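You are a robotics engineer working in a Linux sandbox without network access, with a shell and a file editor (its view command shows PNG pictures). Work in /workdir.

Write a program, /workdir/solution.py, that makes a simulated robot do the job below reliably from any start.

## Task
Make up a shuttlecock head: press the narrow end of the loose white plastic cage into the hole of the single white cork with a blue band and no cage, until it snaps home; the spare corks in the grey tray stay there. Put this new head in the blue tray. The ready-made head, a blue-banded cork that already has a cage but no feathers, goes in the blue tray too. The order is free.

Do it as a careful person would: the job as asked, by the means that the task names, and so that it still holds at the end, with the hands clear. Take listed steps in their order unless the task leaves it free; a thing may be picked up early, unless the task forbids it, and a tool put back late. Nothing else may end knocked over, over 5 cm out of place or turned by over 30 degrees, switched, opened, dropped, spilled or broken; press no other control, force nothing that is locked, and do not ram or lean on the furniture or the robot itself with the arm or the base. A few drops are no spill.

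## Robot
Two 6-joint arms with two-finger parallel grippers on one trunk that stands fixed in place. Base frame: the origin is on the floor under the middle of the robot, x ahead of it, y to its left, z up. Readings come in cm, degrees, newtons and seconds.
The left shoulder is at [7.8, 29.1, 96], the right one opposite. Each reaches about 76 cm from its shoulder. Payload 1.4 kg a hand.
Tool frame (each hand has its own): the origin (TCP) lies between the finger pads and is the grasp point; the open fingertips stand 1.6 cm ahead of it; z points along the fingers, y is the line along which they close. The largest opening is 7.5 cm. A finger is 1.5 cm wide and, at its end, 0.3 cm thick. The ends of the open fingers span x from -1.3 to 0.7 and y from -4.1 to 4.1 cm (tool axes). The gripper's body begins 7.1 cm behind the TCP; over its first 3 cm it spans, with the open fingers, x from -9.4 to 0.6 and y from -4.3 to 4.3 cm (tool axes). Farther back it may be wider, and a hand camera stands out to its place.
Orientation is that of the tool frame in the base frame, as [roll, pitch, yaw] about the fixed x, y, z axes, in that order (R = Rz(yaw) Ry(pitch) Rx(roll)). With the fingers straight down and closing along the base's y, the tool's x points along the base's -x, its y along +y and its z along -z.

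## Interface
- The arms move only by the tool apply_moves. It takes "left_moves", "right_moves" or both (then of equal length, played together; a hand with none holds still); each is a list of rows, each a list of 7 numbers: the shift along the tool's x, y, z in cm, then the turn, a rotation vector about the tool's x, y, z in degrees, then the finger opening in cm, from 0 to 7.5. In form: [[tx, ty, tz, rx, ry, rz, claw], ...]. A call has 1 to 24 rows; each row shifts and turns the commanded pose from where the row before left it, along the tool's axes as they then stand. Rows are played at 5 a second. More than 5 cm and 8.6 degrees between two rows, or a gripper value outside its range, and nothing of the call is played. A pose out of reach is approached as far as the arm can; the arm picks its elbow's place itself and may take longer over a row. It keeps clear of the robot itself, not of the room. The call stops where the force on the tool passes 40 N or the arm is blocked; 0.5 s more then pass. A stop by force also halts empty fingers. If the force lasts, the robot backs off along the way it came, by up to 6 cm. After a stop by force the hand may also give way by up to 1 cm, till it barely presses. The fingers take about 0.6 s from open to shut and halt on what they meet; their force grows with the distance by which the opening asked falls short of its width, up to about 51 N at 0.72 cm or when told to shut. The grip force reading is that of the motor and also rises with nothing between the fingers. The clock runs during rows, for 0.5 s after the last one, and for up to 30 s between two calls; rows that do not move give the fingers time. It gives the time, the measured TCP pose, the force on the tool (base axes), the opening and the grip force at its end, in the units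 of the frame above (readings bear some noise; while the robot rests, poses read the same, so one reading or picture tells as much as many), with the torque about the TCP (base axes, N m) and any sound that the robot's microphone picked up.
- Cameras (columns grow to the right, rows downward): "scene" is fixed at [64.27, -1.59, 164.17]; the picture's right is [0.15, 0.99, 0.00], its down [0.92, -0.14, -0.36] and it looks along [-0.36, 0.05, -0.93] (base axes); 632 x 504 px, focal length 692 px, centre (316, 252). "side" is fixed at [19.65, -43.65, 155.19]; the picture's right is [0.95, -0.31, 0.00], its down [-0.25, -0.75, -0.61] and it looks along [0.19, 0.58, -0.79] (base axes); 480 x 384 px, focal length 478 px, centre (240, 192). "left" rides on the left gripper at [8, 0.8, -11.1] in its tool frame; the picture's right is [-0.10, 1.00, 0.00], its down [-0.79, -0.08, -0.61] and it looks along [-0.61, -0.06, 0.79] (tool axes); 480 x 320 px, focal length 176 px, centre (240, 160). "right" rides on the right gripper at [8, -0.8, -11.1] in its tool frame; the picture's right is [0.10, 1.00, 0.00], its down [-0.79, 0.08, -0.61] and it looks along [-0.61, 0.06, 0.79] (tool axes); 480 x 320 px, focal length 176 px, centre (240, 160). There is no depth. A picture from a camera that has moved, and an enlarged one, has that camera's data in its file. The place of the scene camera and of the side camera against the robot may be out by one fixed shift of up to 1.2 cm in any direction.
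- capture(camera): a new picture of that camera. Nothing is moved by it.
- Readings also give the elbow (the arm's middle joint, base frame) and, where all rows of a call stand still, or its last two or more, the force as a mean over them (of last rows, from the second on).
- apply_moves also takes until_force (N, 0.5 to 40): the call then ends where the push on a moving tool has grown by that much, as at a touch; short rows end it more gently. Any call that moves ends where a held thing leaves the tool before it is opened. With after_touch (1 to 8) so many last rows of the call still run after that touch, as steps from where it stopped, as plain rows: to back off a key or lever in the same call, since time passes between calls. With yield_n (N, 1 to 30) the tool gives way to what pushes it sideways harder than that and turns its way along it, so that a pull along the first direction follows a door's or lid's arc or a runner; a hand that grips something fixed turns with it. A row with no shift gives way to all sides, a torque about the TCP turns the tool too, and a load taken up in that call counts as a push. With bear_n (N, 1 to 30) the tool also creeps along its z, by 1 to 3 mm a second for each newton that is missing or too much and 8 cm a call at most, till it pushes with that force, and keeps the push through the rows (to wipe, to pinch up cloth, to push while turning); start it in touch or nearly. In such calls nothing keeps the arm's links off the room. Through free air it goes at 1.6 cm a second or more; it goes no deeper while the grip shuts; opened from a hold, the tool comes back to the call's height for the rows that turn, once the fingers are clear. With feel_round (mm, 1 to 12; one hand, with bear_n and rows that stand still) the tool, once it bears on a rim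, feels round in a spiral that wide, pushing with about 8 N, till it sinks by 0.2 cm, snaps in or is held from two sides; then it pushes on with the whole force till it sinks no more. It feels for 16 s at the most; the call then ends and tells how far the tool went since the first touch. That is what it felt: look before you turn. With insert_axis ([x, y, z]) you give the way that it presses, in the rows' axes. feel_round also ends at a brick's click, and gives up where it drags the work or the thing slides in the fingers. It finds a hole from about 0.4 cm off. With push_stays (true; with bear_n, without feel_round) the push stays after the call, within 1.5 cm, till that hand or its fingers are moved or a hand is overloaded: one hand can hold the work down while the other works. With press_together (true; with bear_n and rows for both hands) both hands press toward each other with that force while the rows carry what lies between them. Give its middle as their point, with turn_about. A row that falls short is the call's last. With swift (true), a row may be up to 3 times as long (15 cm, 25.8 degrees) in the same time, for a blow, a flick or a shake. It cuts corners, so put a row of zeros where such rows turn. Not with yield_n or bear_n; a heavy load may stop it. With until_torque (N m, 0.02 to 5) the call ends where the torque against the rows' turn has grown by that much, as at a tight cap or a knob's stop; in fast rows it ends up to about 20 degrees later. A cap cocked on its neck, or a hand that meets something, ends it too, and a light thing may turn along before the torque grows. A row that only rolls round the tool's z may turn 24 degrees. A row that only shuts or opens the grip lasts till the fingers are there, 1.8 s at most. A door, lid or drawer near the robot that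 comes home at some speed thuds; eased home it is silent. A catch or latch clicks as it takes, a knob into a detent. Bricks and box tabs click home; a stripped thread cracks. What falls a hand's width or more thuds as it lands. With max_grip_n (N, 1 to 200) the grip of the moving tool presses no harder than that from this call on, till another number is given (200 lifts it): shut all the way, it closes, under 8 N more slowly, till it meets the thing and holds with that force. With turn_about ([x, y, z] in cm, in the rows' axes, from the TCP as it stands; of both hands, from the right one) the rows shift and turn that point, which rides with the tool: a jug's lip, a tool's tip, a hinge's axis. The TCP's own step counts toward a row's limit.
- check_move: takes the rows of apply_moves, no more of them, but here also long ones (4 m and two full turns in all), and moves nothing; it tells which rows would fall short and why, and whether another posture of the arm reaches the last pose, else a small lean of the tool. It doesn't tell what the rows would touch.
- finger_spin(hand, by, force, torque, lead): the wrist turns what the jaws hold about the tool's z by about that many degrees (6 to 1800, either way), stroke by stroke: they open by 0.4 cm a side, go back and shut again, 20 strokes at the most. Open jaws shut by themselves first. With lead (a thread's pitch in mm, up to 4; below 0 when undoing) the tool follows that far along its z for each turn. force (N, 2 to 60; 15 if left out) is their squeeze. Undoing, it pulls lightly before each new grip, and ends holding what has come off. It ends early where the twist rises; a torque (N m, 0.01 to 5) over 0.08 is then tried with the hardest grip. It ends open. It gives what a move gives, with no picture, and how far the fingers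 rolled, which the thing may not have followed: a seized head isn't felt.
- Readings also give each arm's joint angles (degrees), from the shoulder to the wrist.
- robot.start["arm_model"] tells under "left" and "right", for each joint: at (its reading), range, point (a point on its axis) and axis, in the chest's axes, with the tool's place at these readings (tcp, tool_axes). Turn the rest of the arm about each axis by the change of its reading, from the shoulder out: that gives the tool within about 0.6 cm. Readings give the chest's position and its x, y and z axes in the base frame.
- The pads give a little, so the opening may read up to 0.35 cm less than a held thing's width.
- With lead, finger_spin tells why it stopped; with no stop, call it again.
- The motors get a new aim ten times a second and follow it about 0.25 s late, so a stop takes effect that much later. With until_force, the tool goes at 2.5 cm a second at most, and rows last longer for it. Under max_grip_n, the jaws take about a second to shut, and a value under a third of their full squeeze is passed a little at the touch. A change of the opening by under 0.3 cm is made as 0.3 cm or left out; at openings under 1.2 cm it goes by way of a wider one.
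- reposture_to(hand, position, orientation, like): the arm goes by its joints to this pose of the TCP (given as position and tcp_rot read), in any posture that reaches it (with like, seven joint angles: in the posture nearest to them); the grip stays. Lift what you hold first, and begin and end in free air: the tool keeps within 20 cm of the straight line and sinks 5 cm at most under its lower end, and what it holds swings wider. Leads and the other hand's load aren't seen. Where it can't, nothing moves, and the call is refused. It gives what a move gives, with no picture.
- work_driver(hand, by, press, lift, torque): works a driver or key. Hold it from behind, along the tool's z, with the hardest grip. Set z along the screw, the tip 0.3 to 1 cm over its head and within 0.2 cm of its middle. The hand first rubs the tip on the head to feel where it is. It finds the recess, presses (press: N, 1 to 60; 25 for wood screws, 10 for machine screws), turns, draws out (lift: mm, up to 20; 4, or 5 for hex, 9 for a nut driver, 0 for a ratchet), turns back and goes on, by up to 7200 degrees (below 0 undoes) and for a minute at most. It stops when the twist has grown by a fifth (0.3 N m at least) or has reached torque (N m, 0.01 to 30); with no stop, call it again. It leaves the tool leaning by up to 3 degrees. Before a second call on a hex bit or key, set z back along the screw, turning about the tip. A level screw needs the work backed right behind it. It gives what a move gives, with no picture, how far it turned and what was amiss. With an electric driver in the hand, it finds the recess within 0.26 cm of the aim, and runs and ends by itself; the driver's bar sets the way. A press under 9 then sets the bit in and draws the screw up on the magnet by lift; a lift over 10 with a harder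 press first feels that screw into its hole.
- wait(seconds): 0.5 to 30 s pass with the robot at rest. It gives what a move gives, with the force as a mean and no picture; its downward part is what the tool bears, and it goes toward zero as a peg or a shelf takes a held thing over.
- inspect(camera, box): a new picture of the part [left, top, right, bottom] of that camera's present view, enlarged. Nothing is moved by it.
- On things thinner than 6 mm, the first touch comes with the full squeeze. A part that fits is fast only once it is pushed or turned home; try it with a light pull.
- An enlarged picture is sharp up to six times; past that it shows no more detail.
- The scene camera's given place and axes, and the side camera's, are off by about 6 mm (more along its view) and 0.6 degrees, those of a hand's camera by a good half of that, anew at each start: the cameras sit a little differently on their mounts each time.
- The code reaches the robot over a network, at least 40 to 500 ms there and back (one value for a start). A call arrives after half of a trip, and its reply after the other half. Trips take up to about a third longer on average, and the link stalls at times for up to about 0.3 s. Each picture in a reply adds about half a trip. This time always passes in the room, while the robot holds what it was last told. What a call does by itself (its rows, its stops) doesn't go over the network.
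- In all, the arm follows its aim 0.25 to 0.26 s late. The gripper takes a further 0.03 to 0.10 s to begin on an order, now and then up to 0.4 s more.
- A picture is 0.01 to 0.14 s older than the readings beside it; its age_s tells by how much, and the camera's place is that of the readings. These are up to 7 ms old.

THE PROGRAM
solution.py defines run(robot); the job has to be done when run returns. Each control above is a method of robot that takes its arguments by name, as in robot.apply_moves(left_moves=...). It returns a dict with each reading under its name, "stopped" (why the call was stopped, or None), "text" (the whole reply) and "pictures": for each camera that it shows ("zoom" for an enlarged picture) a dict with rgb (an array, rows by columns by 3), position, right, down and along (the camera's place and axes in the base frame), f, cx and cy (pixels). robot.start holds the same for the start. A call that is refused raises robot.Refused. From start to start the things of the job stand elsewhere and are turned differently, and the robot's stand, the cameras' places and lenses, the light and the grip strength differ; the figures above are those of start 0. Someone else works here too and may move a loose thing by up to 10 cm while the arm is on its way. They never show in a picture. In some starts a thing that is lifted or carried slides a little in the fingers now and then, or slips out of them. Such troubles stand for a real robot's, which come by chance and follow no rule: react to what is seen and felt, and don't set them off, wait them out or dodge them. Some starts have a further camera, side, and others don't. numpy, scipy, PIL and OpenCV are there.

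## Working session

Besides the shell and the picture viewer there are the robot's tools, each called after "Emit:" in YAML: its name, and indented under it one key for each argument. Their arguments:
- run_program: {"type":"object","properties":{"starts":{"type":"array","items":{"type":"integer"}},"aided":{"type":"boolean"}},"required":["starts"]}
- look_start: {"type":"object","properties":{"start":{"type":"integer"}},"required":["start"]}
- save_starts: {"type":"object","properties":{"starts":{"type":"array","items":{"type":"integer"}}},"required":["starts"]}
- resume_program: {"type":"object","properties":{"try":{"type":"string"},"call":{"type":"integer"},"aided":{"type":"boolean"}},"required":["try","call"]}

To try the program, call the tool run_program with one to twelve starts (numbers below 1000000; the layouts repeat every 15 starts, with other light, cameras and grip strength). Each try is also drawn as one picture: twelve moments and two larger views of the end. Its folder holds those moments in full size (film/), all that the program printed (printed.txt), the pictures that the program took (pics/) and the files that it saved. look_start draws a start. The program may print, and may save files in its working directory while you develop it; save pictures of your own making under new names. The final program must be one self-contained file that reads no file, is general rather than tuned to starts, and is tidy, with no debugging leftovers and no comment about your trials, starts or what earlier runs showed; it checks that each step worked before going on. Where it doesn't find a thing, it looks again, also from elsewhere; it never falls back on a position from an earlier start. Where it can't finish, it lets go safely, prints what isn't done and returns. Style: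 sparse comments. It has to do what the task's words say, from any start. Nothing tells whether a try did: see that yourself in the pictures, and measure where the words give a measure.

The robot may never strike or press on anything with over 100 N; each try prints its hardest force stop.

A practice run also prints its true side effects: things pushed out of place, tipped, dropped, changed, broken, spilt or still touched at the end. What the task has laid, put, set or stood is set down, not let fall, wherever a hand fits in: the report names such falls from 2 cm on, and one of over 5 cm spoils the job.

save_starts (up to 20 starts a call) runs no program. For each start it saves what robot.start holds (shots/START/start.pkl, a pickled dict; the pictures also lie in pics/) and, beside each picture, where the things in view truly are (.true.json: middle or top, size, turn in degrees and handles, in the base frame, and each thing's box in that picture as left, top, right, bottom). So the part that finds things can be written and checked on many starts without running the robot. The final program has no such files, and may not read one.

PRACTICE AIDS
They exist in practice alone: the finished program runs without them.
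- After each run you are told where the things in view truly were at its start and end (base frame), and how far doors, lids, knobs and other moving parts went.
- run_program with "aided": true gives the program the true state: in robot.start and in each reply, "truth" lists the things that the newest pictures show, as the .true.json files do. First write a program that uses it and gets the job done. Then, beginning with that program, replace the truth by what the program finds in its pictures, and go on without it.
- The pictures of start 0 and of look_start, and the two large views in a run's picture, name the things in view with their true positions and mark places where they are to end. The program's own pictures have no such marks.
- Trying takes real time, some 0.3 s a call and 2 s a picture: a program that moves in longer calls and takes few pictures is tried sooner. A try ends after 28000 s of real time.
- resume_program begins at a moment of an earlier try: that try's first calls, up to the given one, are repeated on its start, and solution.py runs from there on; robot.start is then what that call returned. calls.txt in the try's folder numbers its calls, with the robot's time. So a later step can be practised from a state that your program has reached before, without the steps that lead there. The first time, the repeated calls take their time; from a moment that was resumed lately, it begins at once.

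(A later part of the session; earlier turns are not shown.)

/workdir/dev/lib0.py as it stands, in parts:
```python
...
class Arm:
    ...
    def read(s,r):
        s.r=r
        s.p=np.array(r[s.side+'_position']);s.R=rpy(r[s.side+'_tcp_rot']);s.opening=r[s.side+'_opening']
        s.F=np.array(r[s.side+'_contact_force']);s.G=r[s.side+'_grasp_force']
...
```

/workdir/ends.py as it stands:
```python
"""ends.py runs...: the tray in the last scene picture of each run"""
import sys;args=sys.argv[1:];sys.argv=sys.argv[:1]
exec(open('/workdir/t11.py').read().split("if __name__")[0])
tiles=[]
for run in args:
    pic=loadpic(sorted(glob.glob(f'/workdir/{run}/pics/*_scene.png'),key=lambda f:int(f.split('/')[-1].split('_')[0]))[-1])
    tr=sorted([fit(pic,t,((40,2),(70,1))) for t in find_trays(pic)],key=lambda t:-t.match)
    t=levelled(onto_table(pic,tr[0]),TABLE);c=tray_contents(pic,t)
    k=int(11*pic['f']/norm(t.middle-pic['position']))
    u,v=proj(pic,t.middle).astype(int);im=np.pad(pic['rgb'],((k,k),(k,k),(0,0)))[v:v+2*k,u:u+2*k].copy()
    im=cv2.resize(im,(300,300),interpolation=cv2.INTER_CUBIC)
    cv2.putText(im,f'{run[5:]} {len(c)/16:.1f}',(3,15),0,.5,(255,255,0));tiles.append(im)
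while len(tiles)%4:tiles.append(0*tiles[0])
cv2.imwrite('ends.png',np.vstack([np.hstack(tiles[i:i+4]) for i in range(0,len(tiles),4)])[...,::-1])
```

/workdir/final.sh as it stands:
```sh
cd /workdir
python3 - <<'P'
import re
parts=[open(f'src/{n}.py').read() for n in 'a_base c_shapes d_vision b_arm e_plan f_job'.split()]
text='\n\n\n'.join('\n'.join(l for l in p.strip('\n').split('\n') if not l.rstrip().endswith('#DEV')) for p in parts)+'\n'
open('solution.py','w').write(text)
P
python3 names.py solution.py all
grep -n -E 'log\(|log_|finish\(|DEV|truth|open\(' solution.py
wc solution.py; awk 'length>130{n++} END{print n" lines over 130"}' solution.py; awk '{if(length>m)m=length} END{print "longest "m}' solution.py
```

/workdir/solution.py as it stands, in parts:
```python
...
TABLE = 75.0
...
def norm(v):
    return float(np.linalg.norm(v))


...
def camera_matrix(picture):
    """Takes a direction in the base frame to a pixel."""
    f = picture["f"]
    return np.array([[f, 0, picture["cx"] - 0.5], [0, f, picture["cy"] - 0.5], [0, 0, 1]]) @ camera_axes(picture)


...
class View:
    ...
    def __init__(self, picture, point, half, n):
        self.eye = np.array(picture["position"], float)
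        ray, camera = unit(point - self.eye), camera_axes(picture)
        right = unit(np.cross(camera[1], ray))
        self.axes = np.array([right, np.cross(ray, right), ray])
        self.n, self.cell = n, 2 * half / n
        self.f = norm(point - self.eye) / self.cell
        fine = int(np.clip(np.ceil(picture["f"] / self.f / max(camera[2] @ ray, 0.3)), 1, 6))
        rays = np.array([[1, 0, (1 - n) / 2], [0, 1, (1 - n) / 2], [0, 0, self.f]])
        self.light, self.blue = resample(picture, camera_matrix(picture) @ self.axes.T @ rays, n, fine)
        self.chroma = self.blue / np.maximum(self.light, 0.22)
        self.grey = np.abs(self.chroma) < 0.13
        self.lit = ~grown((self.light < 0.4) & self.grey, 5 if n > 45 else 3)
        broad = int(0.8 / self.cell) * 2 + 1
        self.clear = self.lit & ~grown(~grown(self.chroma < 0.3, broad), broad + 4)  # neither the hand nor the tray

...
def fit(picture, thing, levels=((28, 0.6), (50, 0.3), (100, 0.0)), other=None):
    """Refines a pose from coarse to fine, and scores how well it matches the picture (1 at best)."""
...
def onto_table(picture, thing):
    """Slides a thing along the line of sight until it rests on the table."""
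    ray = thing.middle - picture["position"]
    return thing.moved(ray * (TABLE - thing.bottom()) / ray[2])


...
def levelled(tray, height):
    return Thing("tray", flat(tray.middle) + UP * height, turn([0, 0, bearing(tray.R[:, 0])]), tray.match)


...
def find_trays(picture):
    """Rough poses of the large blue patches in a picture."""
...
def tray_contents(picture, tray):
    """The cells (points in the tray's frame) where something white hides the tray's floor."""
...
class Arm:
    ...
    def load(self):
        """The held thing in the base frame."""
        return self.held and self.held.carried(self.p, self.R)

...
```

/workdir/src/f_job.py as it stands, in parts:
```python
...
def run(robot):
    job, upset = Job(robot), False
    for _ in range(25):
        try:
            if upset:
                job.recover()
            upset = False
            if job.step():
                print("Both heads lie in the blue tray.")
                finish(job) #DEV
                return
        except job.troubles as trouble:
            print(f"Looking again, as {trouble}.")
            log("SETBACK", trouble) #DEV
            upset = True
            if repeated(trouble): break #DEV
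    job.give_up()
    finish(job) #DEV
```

Emit:
run_program:
  starts: [6000,6001,6002,6003,6004,6005,6006,6007,6008,6009,6010,6011]

```text
start 6000: the program ran to its end; ended at 251 s after 190 calls; force stops 0; side effects: none; picture: runs/035_start6000/film.png
truly, at the start (base frame, cm): blue-banded cork middle [52.7, 9.5, 76.1], turned 122.0 degrees; heads tray middle [37.2, -15.8, 76.7], turned 20.0 degrees; head cork middle [57.3, 16.1, 76.3], turned 84.0 degrees; stalk frame middle [45.0, 20.0, 77.0], turned -90.0 degrees; stalk frame middle [57.6, 18.7, 76.6], turned 84.0 degrees; clear tape roll middle [57.7, -0.2, 75.7], turned -90.0 degrees; black-banded cork middle [65.4, 10.1, 76.2], turned -31.0 degrees; feather middle [46.7, 48.0, 76.1], turned -140.0 degrees; bare cork middle [64.4, 4.5, 76.3], turned -90.0 degrees; cork band middle [66.1, 9.6, 76.4], turned -31.0 degrees; feather middle [47.7, 48.1, 76.2], turned -145.0 degrees; feather middle [46.0, 48.3, 75.2], turned -170.0 degrees; feather middle [61.9, -17.0, 75.2], turned -98.0 degrees; feather middle [46.2, 50.0, 75.2], turned -172.0 degrees; feather middle [50.0, 48.8, 75.9], turned 173.0 degrees; feather middle [44.1, 52.5, 76.1], turned -122.0 degrees
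truly, at the end (base frame, cm): blue-banded cork middle [34.9, -19.5, 76.6], turned 166.0 degrees; heads tray middle [37.2, -15.8, 76.7], turned 20.0 degrees; head cork middle [41.2, -13.4, 76.7], turned -50.0 degrees; feather middle [46.7, 48.0, 76.1], turned -140.0 degrees; feather middle [44.1, 52.5, 76.1], turned -122.0 degrees; feather middle [46.0, 48.3, 75.2], turned -170.0 degrees; feather middle [47.7, 48.1, 76.2], turned -145.0 degrees; feather middle [46.9, 51.4, 76.8], turned 175.0 degrees; feather middle [44.4, 54.6, 75.2], turned -174.0 degrees; feather middle [49.3, 51.5, 76.9], turned -175.0 degrees; feather middle [45.7, 55.0, 76.2], turned 153.0 degrees; stalk frame middle [35.9, -18.3, 78.7], turned -52.0 degrees; feather middle [45.0, 57.5, 75.2], turned 167.0 degrees; feather middle [52.3, 50.3, 75.2], turned 14.0 degrees; stalk frame middle [39.6, -15.5, 77.1], turned -50.0 degrees; feather middle [61.9, -17.0, 75.2], turned -98.0 degrees
Both heads lie in the blue tray.

start 6001: the program ran to its end; ended at 239 s after 170 calls; force stops 0; side effects: none; picture: runs/035_start6001/film.png
truly, at the start (base frame, cm): blue-banded cork middle [34.9, 11.6, 76.1], turned -162.0 degrees; heads tray middle [47.3, -19.9, 76.7], turned -122.0 degrees; head cork middle [57.3, 16.1, 76.3], turned 84.0 degrees; stalk frame middle [45.0, 20.0, 77.0], turned -90.0 degrees; stalk frame middle [57.6, 18.7, 76.6], turned 84.0 degrees; clear tape roll middle [57.7, -0.2, 75.7], turned -90.0 degrees; feather middle [46.7, 48.0, 76.1], turned -140.0 degrees; feather middle [47.7, 48.1, 76.2], turned -145.0 degrees; feather middle [46.0, 48.3, 75.2], turned -170.0 degrees; feather middle [46.2, 50.0, 75.2], turned -172.0 degrees; feather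 middle [50.0, 48.8, 75.9], turned 173.0 degrees; feather middle [44.1, 52.5, 76.1], turned -122.0 degrees; feather middle [47.7, 49.9, 76.0], turned 165.0 degrees; feather middle [61.9, -17.0, 75.2], turned -98.0 degrees; feather middle [45.3, 51.6, 75.3], turned -170.0 degrees; feather middle [46.9, 51.4, 76.8], turned 175.0 degrees
truly, at the end (base frame, cm): blue-banded cork middle [45.1, -23.1, 76.7], turned 9.0 degrees; heads tray middle [46.6, -19.7, 76.7], turned -122.0 degrees; head cork middle [47.7, -17.7, 76.7], turned -80.0 degrees; feather middle [46.7, 48.0, 76.1], turned -140.0 degrees; feather middle [44.1, 52.5, 76.1], turned -122.0 degrees; feather middle [46.0, 48.3, 75.2], turned -170.0 degrees; feather middle [47.7, 48.1, 76.2], turned -145.0 degrees; feather middle [46.2, 50.0, 75.2], turned -172.0 degrees; feather middle [45.3, 51.6, 75.3], turned -170.0 degrees; feather middle [46.9, 51.4, 76.8], turned 175.0 degrees; feather middle [44.7, 52.7, 75.3], turned -168.0 degrees; feather middle [47.3, 50.5, 76.2], turned 126.0 degrees; feather middle [47.7, 49.9, 76.0], turned 165.0 degrees; feather middle [46.9, 53.2, 76.7], turned 157.0 degrees; feather middle [44.4, 54.6, 75.2], turned -174.0 degrees; feather middle [49.3, 51.5, 76.9], turned -175.0 degrees
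Both heads lie in the blue tray.

start 6002: the program ran to its end; ended at 172 s after 132 calls; force stops 0; side effects: none; picture: runs/035_start6002/film.png
truly, at the start (base frame, cm): blue-banded cork middle [35.1, 0.4, 76.1], turned 152.0 degrees; heads tray middle [39.4, -13.0, 76.7], turned -31.0 degrees; head cork middle [57.3, 16.1, 76.3], turned 84.0 degrees; stalk frame middle [45.0, 20.0, 77.0], turned -90.0 degrees; stalk frame middle [57.6, 18.7, 76.6], turned 84.0 degrees; clear tape roll middle [57.7, -0.2, 75.7], turned -90.0 degrees; feather middle [61.9, -17.0, 75.2], turned -98.0 degrees; feather middle [63.5, -16.7, 75.3], turned -85.0 degrees; feather middle [46.7, 48.0, 76.1], turned -140.0 degrees; feather middle [47.7, 48.1, 76.2], turned -145.0 degrees; feather middle [46.0, 48.3, 75.2], turned -170.0 degrees; black-banded cork middle [65.4, 10.1, 76.2], turned -31.0 degrees; bare cork middle [64.4, 4.5, 76.3], turned -90.0 degrees; feather middle [46.2, 50.0, 75.2], turned -172.0 degrees; feather middle [50.0, 48.8, 75.9], turned 173.0 degrees; feather middle [44.1, 52.5, 76.1], turned -122.0 degrees
truly, at the end (base frame, cm): blue-banded cork middle [43.7, -15.1, 76.7], turned -158.0 degrees; heads tray middle [39.3, -12.9, 76.7], turned -31.0 degrees; head cork middle [34.8, -9.9, 76.7], turned -82.0 degrees; feather middle [46.7, 48.0, 76.1], turned -140.0 degrees; feather middle [46.0, 48.3, 75.2], turned -170.0 degrees; feather middle [47.7, 48.1, 76.2], turned -145.0 degrees; stalk frame middle [42.9, -12.6, 77.1], turned 3.0 degrees; stalk frame middle [37.3, -9.3, 77.1], turned -82.0 degrees; feather middle [61.9, -17.0, 75.2], turned -98.0 degrees
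Both heads lie in the blue tray.

start 6003: the program ran to its end; ended at 192 s after 135 calls; force stops 0; side effects: none; picture: runs/035_start6003/film.png
truly, at the start (base frame, cm): blue-banded cork middle [41.6, 8.1, 76.1], turned 46.0 degrees; heads tray middle [36.7, -20.3, 76.7], turned 37.0 degrees; head cork middle [57.3, 11.1, 76.3], turned 84.0 degrees; stalk frame middle [45.0, 15.0, 77.0], turned -90.0 degrees; stalk frame middle [57.6, 13.7, 76.6], turned 84.0 degrees; clear tape roll middle [57.7, -5.1, 75.7], turned -90.0 degrees; feather middle [61.9, -22.0, 75.2], turned -98.0 degrees; feather middle [46.6, 43.0, 76.1], turned -140.0 degrees; black-banded cork middle [65.4, 5.1, 76.2], turned -31.0 degrees; feather middle [47.6, 43.1, 76.2], turned -145.0 degrees; cork band middle [66.1, 4.6, 76.4], turned -31.0 degrees; bare cork middle [64.4, -0.4, 76.3], turned -90.0 degrees; feather middle [45.9, 43.3, 75.2], turned -170.0 degrees; feather middle [63.5, -21.7, 75.3], turned -85.0 degrees; feather middle [46.2, 45.0, 75.2], turned -172.0 degrees; feather middle [50.0, 43.8, 75.9], turned 173.0 degrees
truly, at the end (base frame, cm): blue-banded cork middle [38.7, -17.2, 76.6], turned 17.0 degrees; heads tray middle [36.7, -20.3, 76.7], turned 37.0 degrees; head cork middle [33.6, -22.6, 76.7], turned -42.0 degrees; feather middle [44.0, 47.5, 76.1], turned -122.0 degrees; feather middle [46.6, 43.0, 76.1], turned -140.0 degrees; feather middle [45.9, 43.3, 75.2], turned -170.0 degrees; feather middle [44.7, 47.7, 75.3], turned -168.0 degrees; feather middle [46.9, 46.4, 76.8], turned 175.0 degrees; feather middle [45.3, 46.6, 75.3], turned -170.0 degrees; feather middle [46.2, 45.0, 75.2], turned -172.0 degrees; feather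 middle [44.4, 49.6, 75.2], turned -174.0 degrees; feather middle [47.6, 43.1, 76.2], turned -145.0 degrees; feather middle [46.9, 48.2, 76.7], turned 157.0 degrees; feather middle [47.3, 45.5, 76.2], turned 126.0 degrees; feather middle [47.7, 44.9, 76.0], turned 165.0 degrees; feather middle [45.6, 50.0, 76.2], turned 153.0 degrees
Both heads lie in the blue tray.

start 6004: the program ran to its end; ended at 302 s after 226 calls; force stops 0; side effects: none; picture: runs/035_start6004/film.png
truly, at the start (base frame, cm): blue-banded cork middle [59.6, 11.1, 76.1], turned 108.0 degrees; heads tray middle [39.7, -19.8, 76.7], turned 117.0 degrees; head cork middle [57.3, 16.1, 76.3], turned 84.0 degrees; stalk frame middle [45.0, 20.0, 77.0], turned -90.0 degrees; stalk frame middle [57.6, 18.7, 76.6], turned 84.0 degrees; clear tape roll middle [57.7, -0.1, 75.7], turned -90.0 degrees; feather middle [46.6, 48.0, 76.1], turned -140.0 degrees; feather middle [47.6, 48.1, 76.2], turned -145.0 degrees; feather middle [45.9, 48.3, 75.2], turned -170.0 degrees; black-banded cork middle [65.4, 10.1, 76.2], turned -31.0 degrees; bare cork middle [64.4, 4.6, 76.3], turned -90.0 degrees; cork band middle [66.1, 9.6, 76.4], turned -31.0 degrees; feather middle [46.2, 50.0, 75.2], turned -172.0 degrees; feather middle [50.0, 48.8, 75.9], turned 173.0 degrees; feather middle [44.0, 52.5, 76.1], turned -122.0 degrees; feather middle [47.7, 49.9, 76.0], turned 165.0 degrees
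truly, at the end (base frame, cm): blue-banded cork middle [42.0, -23.8, 76.7], turned 133.0 degrees; heads tray middle [39.7, -19.8, 76.7], turned 117.0 degrees; head cork middle [40.3, -21.6, 76.7], turned 116.0 degrees; feather middle [46.6, 48.0, 76.1], turned -140.0 degrees; feather middle [44.0, 52.5, 76.1], turned -122.0 degrees; feather middle [45.9, 48.3, 75.2], turned -170.0 degrees; feather middle [47.6, 48.1, 76.2], turned -145.0 degrees; feather middle [46.2, 50.0, 75.2], turned -172.0 degrees; feather middle [45.3, 51.6, 75.3], turned -170.0 degrees; feather middle [46.9, 51.4, 76.8], turned 175.0 degrees; feather middle [44.7, 52.7, 75.3], turned -168.0 degrees; feather middle [47.7, 49.9, 76.0], turned 165.0 degrees; feather middle [47.3, 50.5, 76.2], turned 126.0 degrees; feather middle [46.9, 53.2, 76.7], turned 157.0 degrees; feather middle [44.4, 54.6, 75.2], turned -174.0 degrees; feather middle [49.3, 51.5, 76.9], turned -175.0 degrees
Both heads lie in the blue tray.

start 6005: the program ran to its end; ended at 302 s after 261 calls; force stops 0; side effects: none; picture: runs/035_start6005/film.png
truly, at the start (base frame, cm): blue-banded cork middle [48.9, 1.5, 76.1], turned 36.0 degrees; heads tray middle [46.0, -23.0, 76.7], turned 46.0 degrees; head cork middle [57.3, 16.1, 76.3], turned 84.0 degrees; stalk frame middle [45.0, 20.0, 77.0], turned -90.0 degrees; stalk frame middle [57.6, 18.7, 76.6], turned 84.0 degrees; feather middle [46.6, 48.0, 76.1], turned -140.0 degrees; feather middle [47.6, 48.1, 76.2], turned -145.0 degrees; feather middle [45.9, 48.3, 75.2], turned -170.0 degrees; feather middle [46.2, 50.0, 75.2], turned -172.0 degrees; feather middle [50.0, 48.8, 75.9], turned 173.0 degrees; clear tape roll middle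 [57.7, -0.1, 75.7], turned -90.0 degrees; feather middle [44.0, 52.5, 76.1], turned -122.0 degrees; feather middle [47.7, 49.9, 76.0], turned 165.0 degrees; feather middle [46.9, 51.4, 76.8], turned 175.0 degrees; feather middle [45.3, 51.6, 75.3], turned -170.0 degrees; feather middle [47.3, 50.5, 76.2], turned 126.0 degrees
truly, at the end (base frame, cm): blue-banded cork middle [47.8, -21.0, 76.7], turned 64.0 degrees; heads tray middle [45.9, -23.9, 76.7], turned 45.0 degrees; head cork middle [43.1, -26.0, 76.7], turned 45.0 degrees; feather middle [46.6, 48.0, 76.1], turned -140.0 degrees; feather middle [44.0, 52.5, 76.1], turned -122.0 degrees; feather middle [44.4, 54.6, 75.2], turned -174.0 degrees; feather middle [49.5, 48.5, 75.4], turned 108.0 degrees; stalk frame middle [45.1, -24.3, 77.1], turned 45.0 degrees; feather middle [45.0, 57.5, 75.2], turned 167.0 degrees; feather middle [52.3, 50.4, 75.2], turned 14.0 degrees; stalk frame middle [49.5, -22.9, 77.1], turned 14.0 degrees; feather middle [61.9, -17.0, 75.2], turned -98.0 degrees
Both heads lie in the blue tray.

start 6006: the program ran to its end; ended at 330 s after 264 calls; force stops 0; side effects: none; picture: runs/035_start6006/film.png
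truly, at the start (base frame, cm): blue-banded cork middle [44.3, -3.7, 76.1], turned 71.0 degrees; heads tray middle [53.6, -27.3, 76.7], turned -7.0 degrees; head cork middle [62.3, 11.1, 76.3], turned 84.0 degrees; stalk frame middle [50.0, 15.0, 77.0], turned -90.0 degrees; stalk frame middle [62.6, 13.7, 76.6], turned 84.0 degrees; clear tape roll middle [62.7, -5.1, 75.7], turned -90.0 degrees; feather middle [51.6, 43.0, 76.1], turned -140.0 degrees; feather middle [50.9, 43.3, 75.2], turned -170.0 degrees; feather middle [52.6, 43.1, 76.2], turned -145.0 degrees; feather middle [66.9, -22.0, 75.2], turned -98.0 degrees; feather middle [51.2, 45.0, 75.2], turned -172.0 degrees; black-banded cork middle [70.4, 5.1, 76.2], turned -31.0 degrees; bare cork middle [69.4, -0.4, 76.3], turned -90.0 degrees; feather middle [49.0, 47.5, 76.1], turned -122.0 degrees; cork band middle [71.1, 4.6, 76.4], turned -31.0 degrees
truly, at the end (base frame, cm): blue-banded cork middle [57.4, -28.7, 76.7], turned 10.0 degrees; heads tray middle [54.1, -27.3, 76.7], turned -7.0 degrees; head cork middle [50.7, -26.7, 76.7], turned -4.0 degrees; feather middle [49.0, 47.5, 76.1], turned -122.0 degrees; feather middle [49.7, 47.7, 75.3], turned -168.0 degrees; feather middle [50.3, 46.6, 75.3], turned -170.0 degrees; feather middle [50.9, 43.3, 75.2], turned -170.0 degrees; feather middle [51.6, 43.0, 76.1], turned -140.0 degrees; feather middle [49.4, 49.6, 75.2], turned -174.0 degrees; feather middle [51.9, 46.4, 76.8], turned 175.0 degrees; feather middle [51.2, 45.0, 75.2], turned -172.0 degrees; feather middle [51.9, 48.2, 76.7], turned 157.0 degrees; feather middle [52.6, 43.1, 76.2], turned -145.0 degrees; feather middle [50.6, 50.0, 76.2], turned 153.0 degrees; feather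 middle [52.3, 45.5, 76.2], turned 126.0 degrees; feather middle [52.7, 44.9, 76.0], turned 165.0 degrees
Both heads lie in the blue tray.

start 6007: the program ran to its end; ended at 204 s after 146 calls; force stops 0; side effects: none; picture: runs/035_start6007/film.png
truly, at the start (base frame, cm): blue-banded cork middle [34.5, -2.7, 76.1], turned 51.0 degrees; heads tray middle [31.6, -22.1, 76.7], turned 12.0 degrees; head cork middle [52.3, 11.1, 76.3], turned 84.0 degrees; stalk frame middle [40.0, 15.0, 77.0], turned -90.0 degrees; clear tape roll middle [52.7, -5.1, 75.7], turned -90.0 degrees; stalk frame middle [52.6, 13.7, 76.6], turned 84.0 degrees; feather middle [56.9, -22.0, 75.2], turned -98.0 degrees; feather middle [58.5, -21.7, 75.3], turned -85.0 degrees; feather middle [41.6, 43.0, 76.1], turned -140.0 degrees; feather middle [42.6, 43.1, 76.2], turned -145.0 degrees; feather middle [40.9, 43.3, 75.2], turned -170.0 degrees; bare cork middle [59.4, -0.4, 76.3], turned -90.0 degrees; feather middle [41.2, 45.0, 75.2], turned -172.0 degrees; feather middle [45.0, 43.8, 75.9], turned 173.0 degrees; feather middle [39.0, 47.5, 76.1], turned -122.0 degrees; feather middle [42.7, 44.9, 76.0], turned 165.0 degrees
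truly, at the end (base frame, cm): blue-banded cork middle [28.0, -23.3, 76.7], turned 43.0 degrees; heads tray middle [31.7, -22.3, 76.7], turned 11.0 degrees; head cork middle [34.4, -25.6, 76.7], turned 102.0 degrees; feather middle [39.0, 47.5, 76.1], turned -122.0 degrees; feather middle [41.6, 43.0, 76.1], turned -140.0 degrees; feather middle [41.9, 46.4, 76.8], turned 175.0 degrees; feather middle [40.9, 43.3, 75.2], turned -170.0 degrees; feather middle [40.3, 46.6, 75.3], turned -170.0 degrees; feather middle [42.6, 43.1, 76.2], turned -145.0 degrees; feather middle [41.2, 45.0, 75.2], turned -172.0 degrees; feather middle [39.7, 47.7, 75.3], turned -168.0 degrees; feather middle [42.3, 45.5, 76.2], turned 126.0 degrees; feather middle [41.9, 48.2, 76.7], turned 157.0 degrees; feather middle [42.7, 44.9, 76.0], turned 165.0 degrees; feather middle [44.3, 46.5, 76.9], turned -175.0 degrees; feather middle [39.4, 49.6, 75.2], turned -174.0 degrees
Both heads lie in the blue tray.

start 6008: the program ran to its end; ended at 309 s after 203 calls; force stops 0; side effects: none; picture: runs/035_start6008/film.png
truly, at the start (base frame, cm): blue-banded cork middle [30.8, 3.1, 76.1], turned 76.0 degrees; heads tray middle [45.2, -22.9, 76.7], turned 175.0 degrees; head cork middle [52.3, 16.1, 76.3], turned 84.0 degrees; stalk frame middle [40.0, 20.0, 77.0], turned -90.0 degrees; stalk frame middle [52.6, 18.7, 76.6], turned 84.0 degrees; clear tape roll middle [52.7, -0.1, 75.7], turned -90.0 degrees; feather middle [56.9, -17.0, 75.2], turned -98.0 degrees; black-banded cork middle [60.4, 10.1, 76.2], turned -31.0 degrees; bare cork middle [59.4, 4.6, 76.3], turned -90.0 degrees; cork band middle [61.1, 9.6, 76.4], turned -31.0 degrees; feather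 middle [58.5, -16.7, 75.3], turned -85.0 degrees; feather middle [41.6, 48.0, 76.1], turned -140.0 degrees; feather middle [42.6, 48.1, 76.2], turned -145.0 degrees; feather middle [40.9, 48.3, 75.2], turned -170.0 degrees
truly, at the end (base frame, cm): blue-banded cork middle [48.1, -23.4, 76.7], turned -170.0 degrees; heads tray middle [45.2, -22.9, 76.7], turned 175.0 degrees; head cork middle [41.7, -22.8, 76.7], turned -4.0 degrees; feather middle [41.6, 48.0, 76.1], turned -140.0 degrees; feather middle [40.9, 48.3, 75.2], turned -170.0 degrees; feather middle [44.5, 48.5, 75.4], turned 108.0 degrees; stalk frame middle [44.3, -22.8, 77.1], turned -4.0 degrees; stalk frame middle [48.5, -20.8, 77.1], turned 1.0 degrees; feather middle [56.9, -17.0, 75.2], turned -98.0 degrees; feather middle [58.5, -16.7, 75.3], turned -85.0 degrees; cork band middle [69.7, 45.2, 76.8], turned -90.0 degrees; black-banded cork middle [69.7, 45.2, 76.0], turned -90.0 degrees
Both heads lie in the blue tray.

start 6009: the program ran to its end; ended at 208 s after 137 calls; force stops 0; side effects: none; picture: runs/035_start6009/film.png
truly, at the start (base frame, cm): blue-banded cork middle [39.1, 7.7, 76.1], turned -158.0 degrees; heads tray middle [46.7, -15.5, 76.7], turned 160.0 degrees; head cork middle [57.3, 16.1, 76.3], turned 84.0 degrees; stalk frame middle [45.0, 20.0, 77.0], turned -90.0 degrees; stalk frame middle [57.6, 18.7, 76.6], turned 84.0 degrees; clear tape roll middle [57.7, -0.2, 75.7], turned -90.0 degrees; feather middle [46.7, 48.0, 76.1], turned -140.0 degrees; feather middle [47.7, 48.1, 76.2], turned -145.0 degrees; feather middle [46.0, 48.3, 75.2], turned -170.0 degrees; feather middle [61.9, -17.0, 75.2], turned -98.0 degrees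; feather middle [46.2, 50.0, 75.2], turned -172.0 degrees; feather middle [50.0, 48.8, 75.9], turned 173.0 degrees; feather middle [44.1, 52.5, 76.1], turned -122.0 degrees; feather middle [47.7, 49.9, 76.0], turned 165.0 degrees; feather middle [63.5, -16.7, 75.3], turned -85.0 degrees; feather middle [46.9, 51.4, 76.8], turned 175.0 degrees
truly, at the end (base frame, cm): blue-banded cork middle [44.5, -13.5, 76.6], turned -150.0 degrees; heads tray middle [46.7, -15.5, 76.7], turned 160.0 degrees; head cork middle [44.5, -16.9, 76.7], turned 62.0 degrees; feather middle [46.7, 48.0, 76.1], turned -140.0 degrees; feather middle [44.1, 52.5, 76.1], turned -122.0 degrees; feather middle [46.0, 48.3, 75.2], turned -170.0 degrees; feather middle [47.7, 48.1, 76.2], turned -145.0 degrees; feather middle [46.2, 50.0, 75.2], turned -172.0 degrees; feather middle [45.3, 51.6, 75.3], turned -170.0 degrees; feather middle [46.9, 51.4, 76.8], turned 175.0 degrees; feather middle [44.7, 52.7, 75.3], turned -168.0 degrees; feather middle [47.7, 49.9, 76.0], turned 165.0 degrees; feather middle [47.3, 50.5, 76.2], turned 126.0 degrees; feather middle [46.9, 53.2, 76.7], turned 157.0 degrees; feather middle [44.4, 54.6, 75.2], turned -174.0 degrees; feather middle [49.3, 51.5, 76.9], turned -175.0 degrees
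Both heads lie in the blue tray.

start 6010: the program ran to its end; ended at 148 s after 130 calls; force stops 0; side effects: none; picture: runs/035_start6010/film.png
truly, at the start (base frame, cm): blue-banded cork middle [46.5, 14.4, 76.1], turned 74.0 degrees; heads tray middle [37.9, -13.5, 76.7], turned 116.0 degrees; head cork middle [57.3, 16.1, 76.3], turned 84.0 degrees; feather middle [44.0, 52.5, 76.1], turned -122.0 degrees; feather middle [44.7, 52.7, 75.3], turned -168.0 degrees; feather middle [44.4, 54.6, 75.2], turned -174.0 degrees; feather middle [46.9, 51.4, 76.8], turned 175.0 degrees; feather middle [45.9, 48.3, 75.2], turned -170.0 degrees; feather middle [46.2, 50.0, 75.2], turned -172.0 degrees; feather middle [45.6, 55.0, 76.2], turned 153.0 degrees; feather middle [46.6, 48.0, 76.1], turned -140.0 degrees; feather middle [46.9, 53.2, 76.7], turned 157.0 degrees; feather middle [45.0, 57.5, 75.2], turned 167.0 degrees; feather middle [47.6, 48.1, 76.2], turned -145.0 degrees; feather middle [47.7, 49.9, 76.0], turned 165.0 degrees; feather middle [45.2, 59.1, 75.2], turned 178.0 degrees
truly, at the end (base frame, cm): blue-banded cork middle [37.0, -9.8, 76.7], turned 94.0 degrees; heads tray middle [37.9, -13.5, 76.7], turned 116.0 degrees; head cork middle [38.6, -17.8, 76.7], turned -27.0 degrees; feather middle [46.6, 48.0, 76.1], turned -140.0 degrees; feather middle [44.0, 52.5, 76.1], turned -122.0 degrees; feather middle [45.9, 48.3, 75.2], turned -170.0 degrees; feather middle [47.6, 48.1, 76.2], turned -145.0 degrees; feather middle [46.9, 51.4, 76.8], turned 175.0 degrees; feather middle [44.4, 54.6, 75.2], turned -174.0 degrees; feather middle [49.3, 51.5, 76.9], turned -175.0 degrees; feather middle [50.0, 48.8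, 75.9], turned 173.0 degrees; feather middle [45.6, 55.0, 76.2], turned 153.0 degrees; feather middle [49.8, 51.2, 76.0], turned -170.0 degrees; feather middle [45.0, 57.5, 75.2], turned 167.0 degrees; feather middle [45.2, 59.1, 75.2], turned 178.0 degrees; feather middle [52.3, 50.4, 75.2], turned 14.0 degrees
Both heads lie in the blue tray.

start 6011: the program ran to its end; ended at 168 s after 130 calls; force stops 0; side effects: none; picture: runs/035_start6011/film.png
truly, at the start (base frame, cm): blue-banded cork middle [37.9, 0.7, 76.1], turned 84.0 degrees; heads tray middle [40.8, -12.3, 76.7], turned -180.0 degrees; head cork middle [57.3, 16.1, 76.3], turned 84.0 degrees; stalk frame middle [45.0, 20.0, 77.0], turned -90.0 degrees; stalk frame middle [57.6, 18.7, 76.6], turned 84.0 degrees; clear tape roll middle [57.7, -0.1, 75.7], turned -90.0 degrees; black-banded cork middle [65.4, 10.1, 76.2], turned -31.0 degrees; bare cork middle [64.4, 4.6, 76.3], turned -90.0 degrees; cork band middle [66.1, 9.6, 76.4], turned -31.0 degrees; feather middle [46.6, 48.0, 76.1], turned -140.0 degrees; feather middle [47.6, 48.1, 76.2], turned -145.0 degrees; feather middle [45.9, 48.3, 75.2], turned -170.0 degrees; feather middle [61.9, -17.0, 75.2], turned -98.0 degrees; feather middle [46.2, 50.0, 75.2], turned -172.0 degrees; feather middle [50.0, 48.8, 75.9], turned 173.0 degrees; feather middle [63.5, -16.7, 75.3], turned -85.0 degrees
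truly, at the end (base frame, cm): blue-banded cork middle [38.5, -12.2, 76.5], turned 68.0 degrees; heads tray middle [40.8, -12.3, 76.7], turned -180.0 degrees; head cork middle [39.5, -16.1, 76.7], turned 98.0 degrees; feather middle [46.6, 48.0, 76.1], turned -140.0 degrees; feather middle [44.0, 52.5, 76.1], turned -122.0 degrees; feather middle [45.9, 48.3, 75.2], turned -170.0 degrees; feather middle [47.6, 48.1, 76.2], turned -145.0 degrees; feather middle [46.2, 50.0, 75.2], turned -172.0 degrees; feather middle [45.3, 51.6, 75.3], turned -170.0 degrees; feather middle [46.9, 51.4, 76.8], turned 175.0 degrees; feather middle [44.7, 52.7, 75.3], turned -168.0 degrees; feather middle [47.7, 49.9, 76.0], turned 165.0 degrees; feather middle [47.3, 50.5, 76.2], turned 126.0 degrees; feather middle [46.9, 53.2, 76.7], turned 157.0 degrees; feather middle [44.4, 54.6, 75.2], turned -174.0 degrees; feather middle [49.3, 51.5, 76.9], turned -175.0 degrees
Both heads lie in the blue tray.
```

```bash
cd /workdir && ls runs/035_start6000 && python3 ends.py runs/035_start60* ; ls -la v/ends.png; for r in runs/035_start60*; do echo $r snaps: $(grep -ci snap $r/calls.txt) thud: $(grep -ci thud $r/calls.txt) : $(cat $r/printed.txt | tr '\n' '|'); done; head -20 runs/035_start6000/calls.txt
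```

```text
calls.txt
film
film.png
pics
printed.txt
solution.py
-rw-r--r-- 1 agent agent 1418081 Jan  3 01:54 v/ends.png
runs/035_start6000 snaps: 0 thud: 0 : Both heads lie in the blue tray.|
runs/035_start6001 snaps: 0 thud: 0 : Both heads lie in the blue tray.|
runs/035_start6002 snaps: 0 thud: 0 : Both heads lie in the blue tray.|
runs/035_start6003 snaps: 0 thud: 0 : Both heads lie in the blue tray.|
runs/035_start6004 snaps: 0 thud: 0 : Both heads lie in the blue tray.|
runs/035_start6005 snaps: 0 thud: 0 : Both heads lie in the blue tray.|
runs/035_start6006 snaps: 0 thud: 0 : Both heads lie in the blue tray.|
runs/035_start6007 snaps: 0 thud: 0 : Both heads lie in the blue tray.|
runs/035_start6008 snaps: 0 thud: 0 : Both heads lie in the blue tray.|
runs/035_start6009 snaps: 0 thud: 0 : Both heads lie in the blue tray.|
runs/035_start6010 snaps: 0 thud: 0 : Both heads lie in the blue tray.|
runs/035_start6011 snaps: 0 thud: 0 : Both heads lie in the blue tray.|
1 4.5 s apply_moves
2 5.5 s reposture_to
3 10.7 s apply_moves
4 11.6 s reposture_to
5 11.8 s capture
6 12.7 s inspect
7 13.6 s inspect
8 14.8 s inspect
9 22.4 s apply_moves
10 24.6 s apply_moves
11 24.8 s capture
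12 25.1 s inspect
13 25.9 s inspect
14 27.7 s apply_moves
15 27.9 s inspect
16 29.3 s apply_moves
17 30.8 s apply_moves
18 31.0 s inspect
19 32.5 s apply_moves
20 33.5 s apply_moves
Traceback (most recent call last):
  File "/workdir/ends.py", line 10, in <module>
    u,v=proj(pic,t.middle).astype(int);im=np.pad(pic['rgb'],((k,k),(k,k),(0,0)))[v:v+2*k,u:u+2*k].copy()
        ^^^^
NameError: name 'proj' is not defined
```

```bash
cd /workdir && cat > ends2.py <<'E'
"""the tray in the last scene picture of each run"""
import sys,glob,json,numpy as np,cv2
sys.path.insert(0,'/workdir')
from solution import *
from PIL import Image
def loadpic(f):
    d=json.load(open(f[:-4]+'.json'))
    d=d.get('camera',d) if isinstance(d.get('camera'),dict) else d
    d['rgb']=np.array(Image.open(f).convert('RGB'))
    d['position']=np.array(d['position'],float)
    return d
tiles=[]
for run in sys.argv[1:]:
    pic=loadpic(sorted(glob.glob(f'/workdir/{run}/pics/*_scene.png'),key=lambda f:int(f.split('/')[-1].split('_')[0]))[-1])
    tr=sorted([fit(pic,t,((40,2),(70,1))) for t in find_trays(pic)],key=lambda t:-t.match)
    t=levelled(onto_table(pic,tr[0]),TABLE);c=tray_contents(pic,t)
    k=int(11*pic['f']/norm(t.middle-pic['position']))
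    w=camera_matrix(pic)@(t.middle-pic['position']);u,v=(w[:2]/w[2]).astype(int)
    im=np.pad(pic['rgb'],((k,k),(k,k),(0,0)))[v:v+2*k,u:u+2*k].copy()
    im=cv2.resize(im,(340,340),interpolation=cv2.INTER_CUBIC)
    cv2.putText(im,f'{run[5:]} {len(c)/16:.1f}',(3,15),0,.5,(255,255,0));tiles.append(im)
while len(tiles)%4:tiles.append(0*tiles[0])
cv2.imwrite('/workdir/v/ends.png',np.vstack([np.hstack(tiles[i:i+4]) for i in range(0,len(tiles),4)])[...,::-1])
E
ls runs/035_start6000/pics | head -8; cat runs/035_start6000/pics/$(ls runs/035_start6000/pics | grep scene.json | tail -1); python3 ends2.py runs/035_start60*; sed -n 1,30p t11.py
```

```text
000_left.json
000_left.png
000_right.json
000_right.png
000_scene.json
000_scene.png
000_side.json
000_side.png
{"position": [57.8, -3.15, 166.47], "right": [0.3025, 0.9532, 0.0], "down": [0.9052, -0.2873, -0.3131], "along": [-0.2984, 0.0947, -0.9497], "f": 692.4, "cx": 316.0, "cy": 252.0, "age_s": 0.085}import sys,os,pickle,json,glob
os.chdir('/workdir/v');exec(open('/workdir/solution.py').read())
def loadpic(path):
    j=json.load(open(path.replace('.png','.json')))
    d={k:(np.array(v) if isinstance(v,list) else v) for k,v in j.items()}
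    d['rgb']=cv2.imread(path)[...,::-1].copy();return d
if __name__=='__main__':
  tiles=[]
  for path in sys.argv[1:]:
    pic=loadpic('/workdir/'+path)
    tr=sorted([fit(pic,t,((40,2),(70,1))) for t in find_trays(pic)],key=lambda t:-t.match)
    print(path,*map(fmt,tr))
    t=levelled(onto_table(pic,tr[0]),TABLE);c=tray_contents(pic,t)
    u,v=proj(pic,t.middle).astype(int);im=np.pad(pic['rgb'],((80,80),(80,80),(0,0)))[v:v+160,u:u+160].copy()
    im=cv2.resize(im,None,fx=2,fy=2)
    for q in proj(pic,t.p+c@t.R.T+1.6*UP) if len(c) else []:cv2.circle(im,tuple(((q-(u-80,v-80))*2).astype(int)),0,(255,0,0))
    for z in (0,3.5):
        cs=np.array([[a*7.5,b*5.5,z] for a,b in((1,1),(1,-1),(-1,-1),(-1,1))])@t.R.T+t.p
        cv2.polylines(im,[((proj(pic,cs)-(u-80,v-80))*2).astype(np.int32)],True,(0,255,0))
    cv2.putText(im,f'{t.match:.2f} {len(c)/16:.1f}',(3,15),0,.5,(255,255,0));tiles.append(im)
  while len(tiles)%4:tiles.append(0*tiles[0])
  cv2.imwrite('trays.png',np.vstack([np.hstack(tiles[i:i+4]) for i in range(0,len(tiles),4)])[...,::-1])
```

View /workdir/v/ends.png

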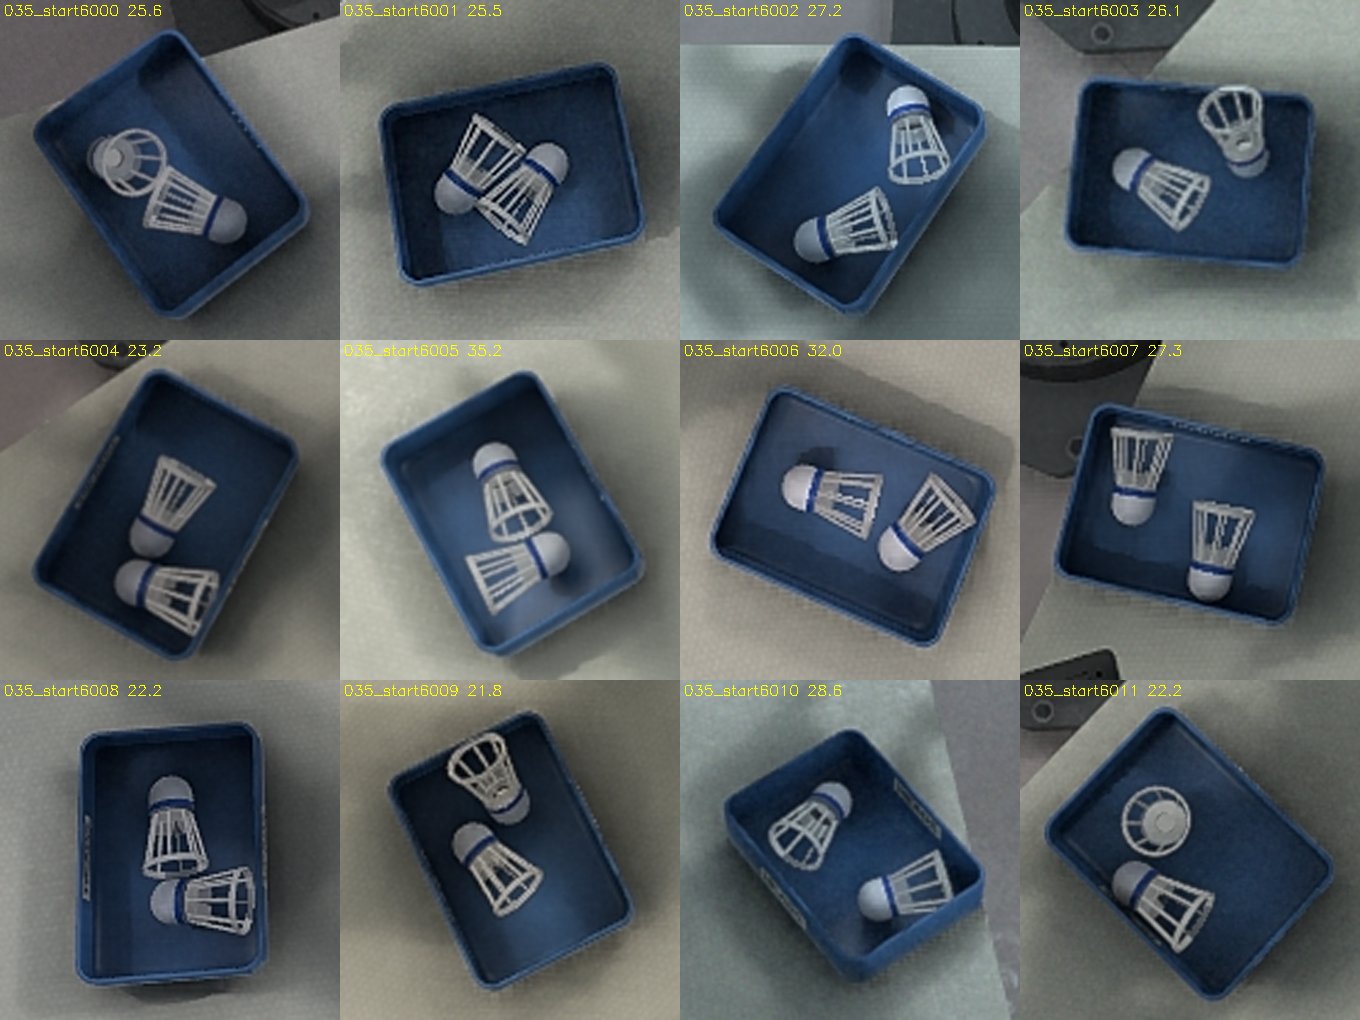

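```bash
cd /workdir && cp -r src src_v7 && grep -n -B3 -A6 'Both heads lie' src/f_job.py && python3 - <<'P'
p='/workdir/src/f_job.py';s=open(p).read()
s=s.replace('''                print("Both heads lie in the blue tray.")
''','''                print("The cage snapped home." if job.snapped else "The cage was pressed in hard, but no snap was heard.")
                print("Both heads are in the blue tray.")
''')
open(p,'w').write(s)
P
bash final.sh; diff solution.py runs/035_start6000/solution.py; python3 -c "print([n%15 for n in (7002,7003,7004,7017,7018,7019,7005,7009,7010,7011,7013,7015)])"
```

```text
593-                job.recover()
594-            upset = False
595-            if job.step():
596:                print("Both heads lie in the blue tray.")
597-                finish(job) #DEV
598-                return
599-        except job.troubles as trouble:
600-            print(f"Looking again, as {trouble}.")
601-            log("SETBACK", trouble) #DEV
602-            upset = True
undefined: []
unused: ['run']
 1445  8825 69395 solution.py
 lines over 130
longest 124
1439,1440c1439
<                 print("The cage snapped home." if job.snapped else "The cage was pressed in hard, but no snap was heard.")
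<                 print("Both heads are in the blue tray.")
---
>                 print("Both heads lie in the blue tray.")
[12, 13, 14, 12, 13, 14, 0, 4, 5, 6, 8, 10]
```

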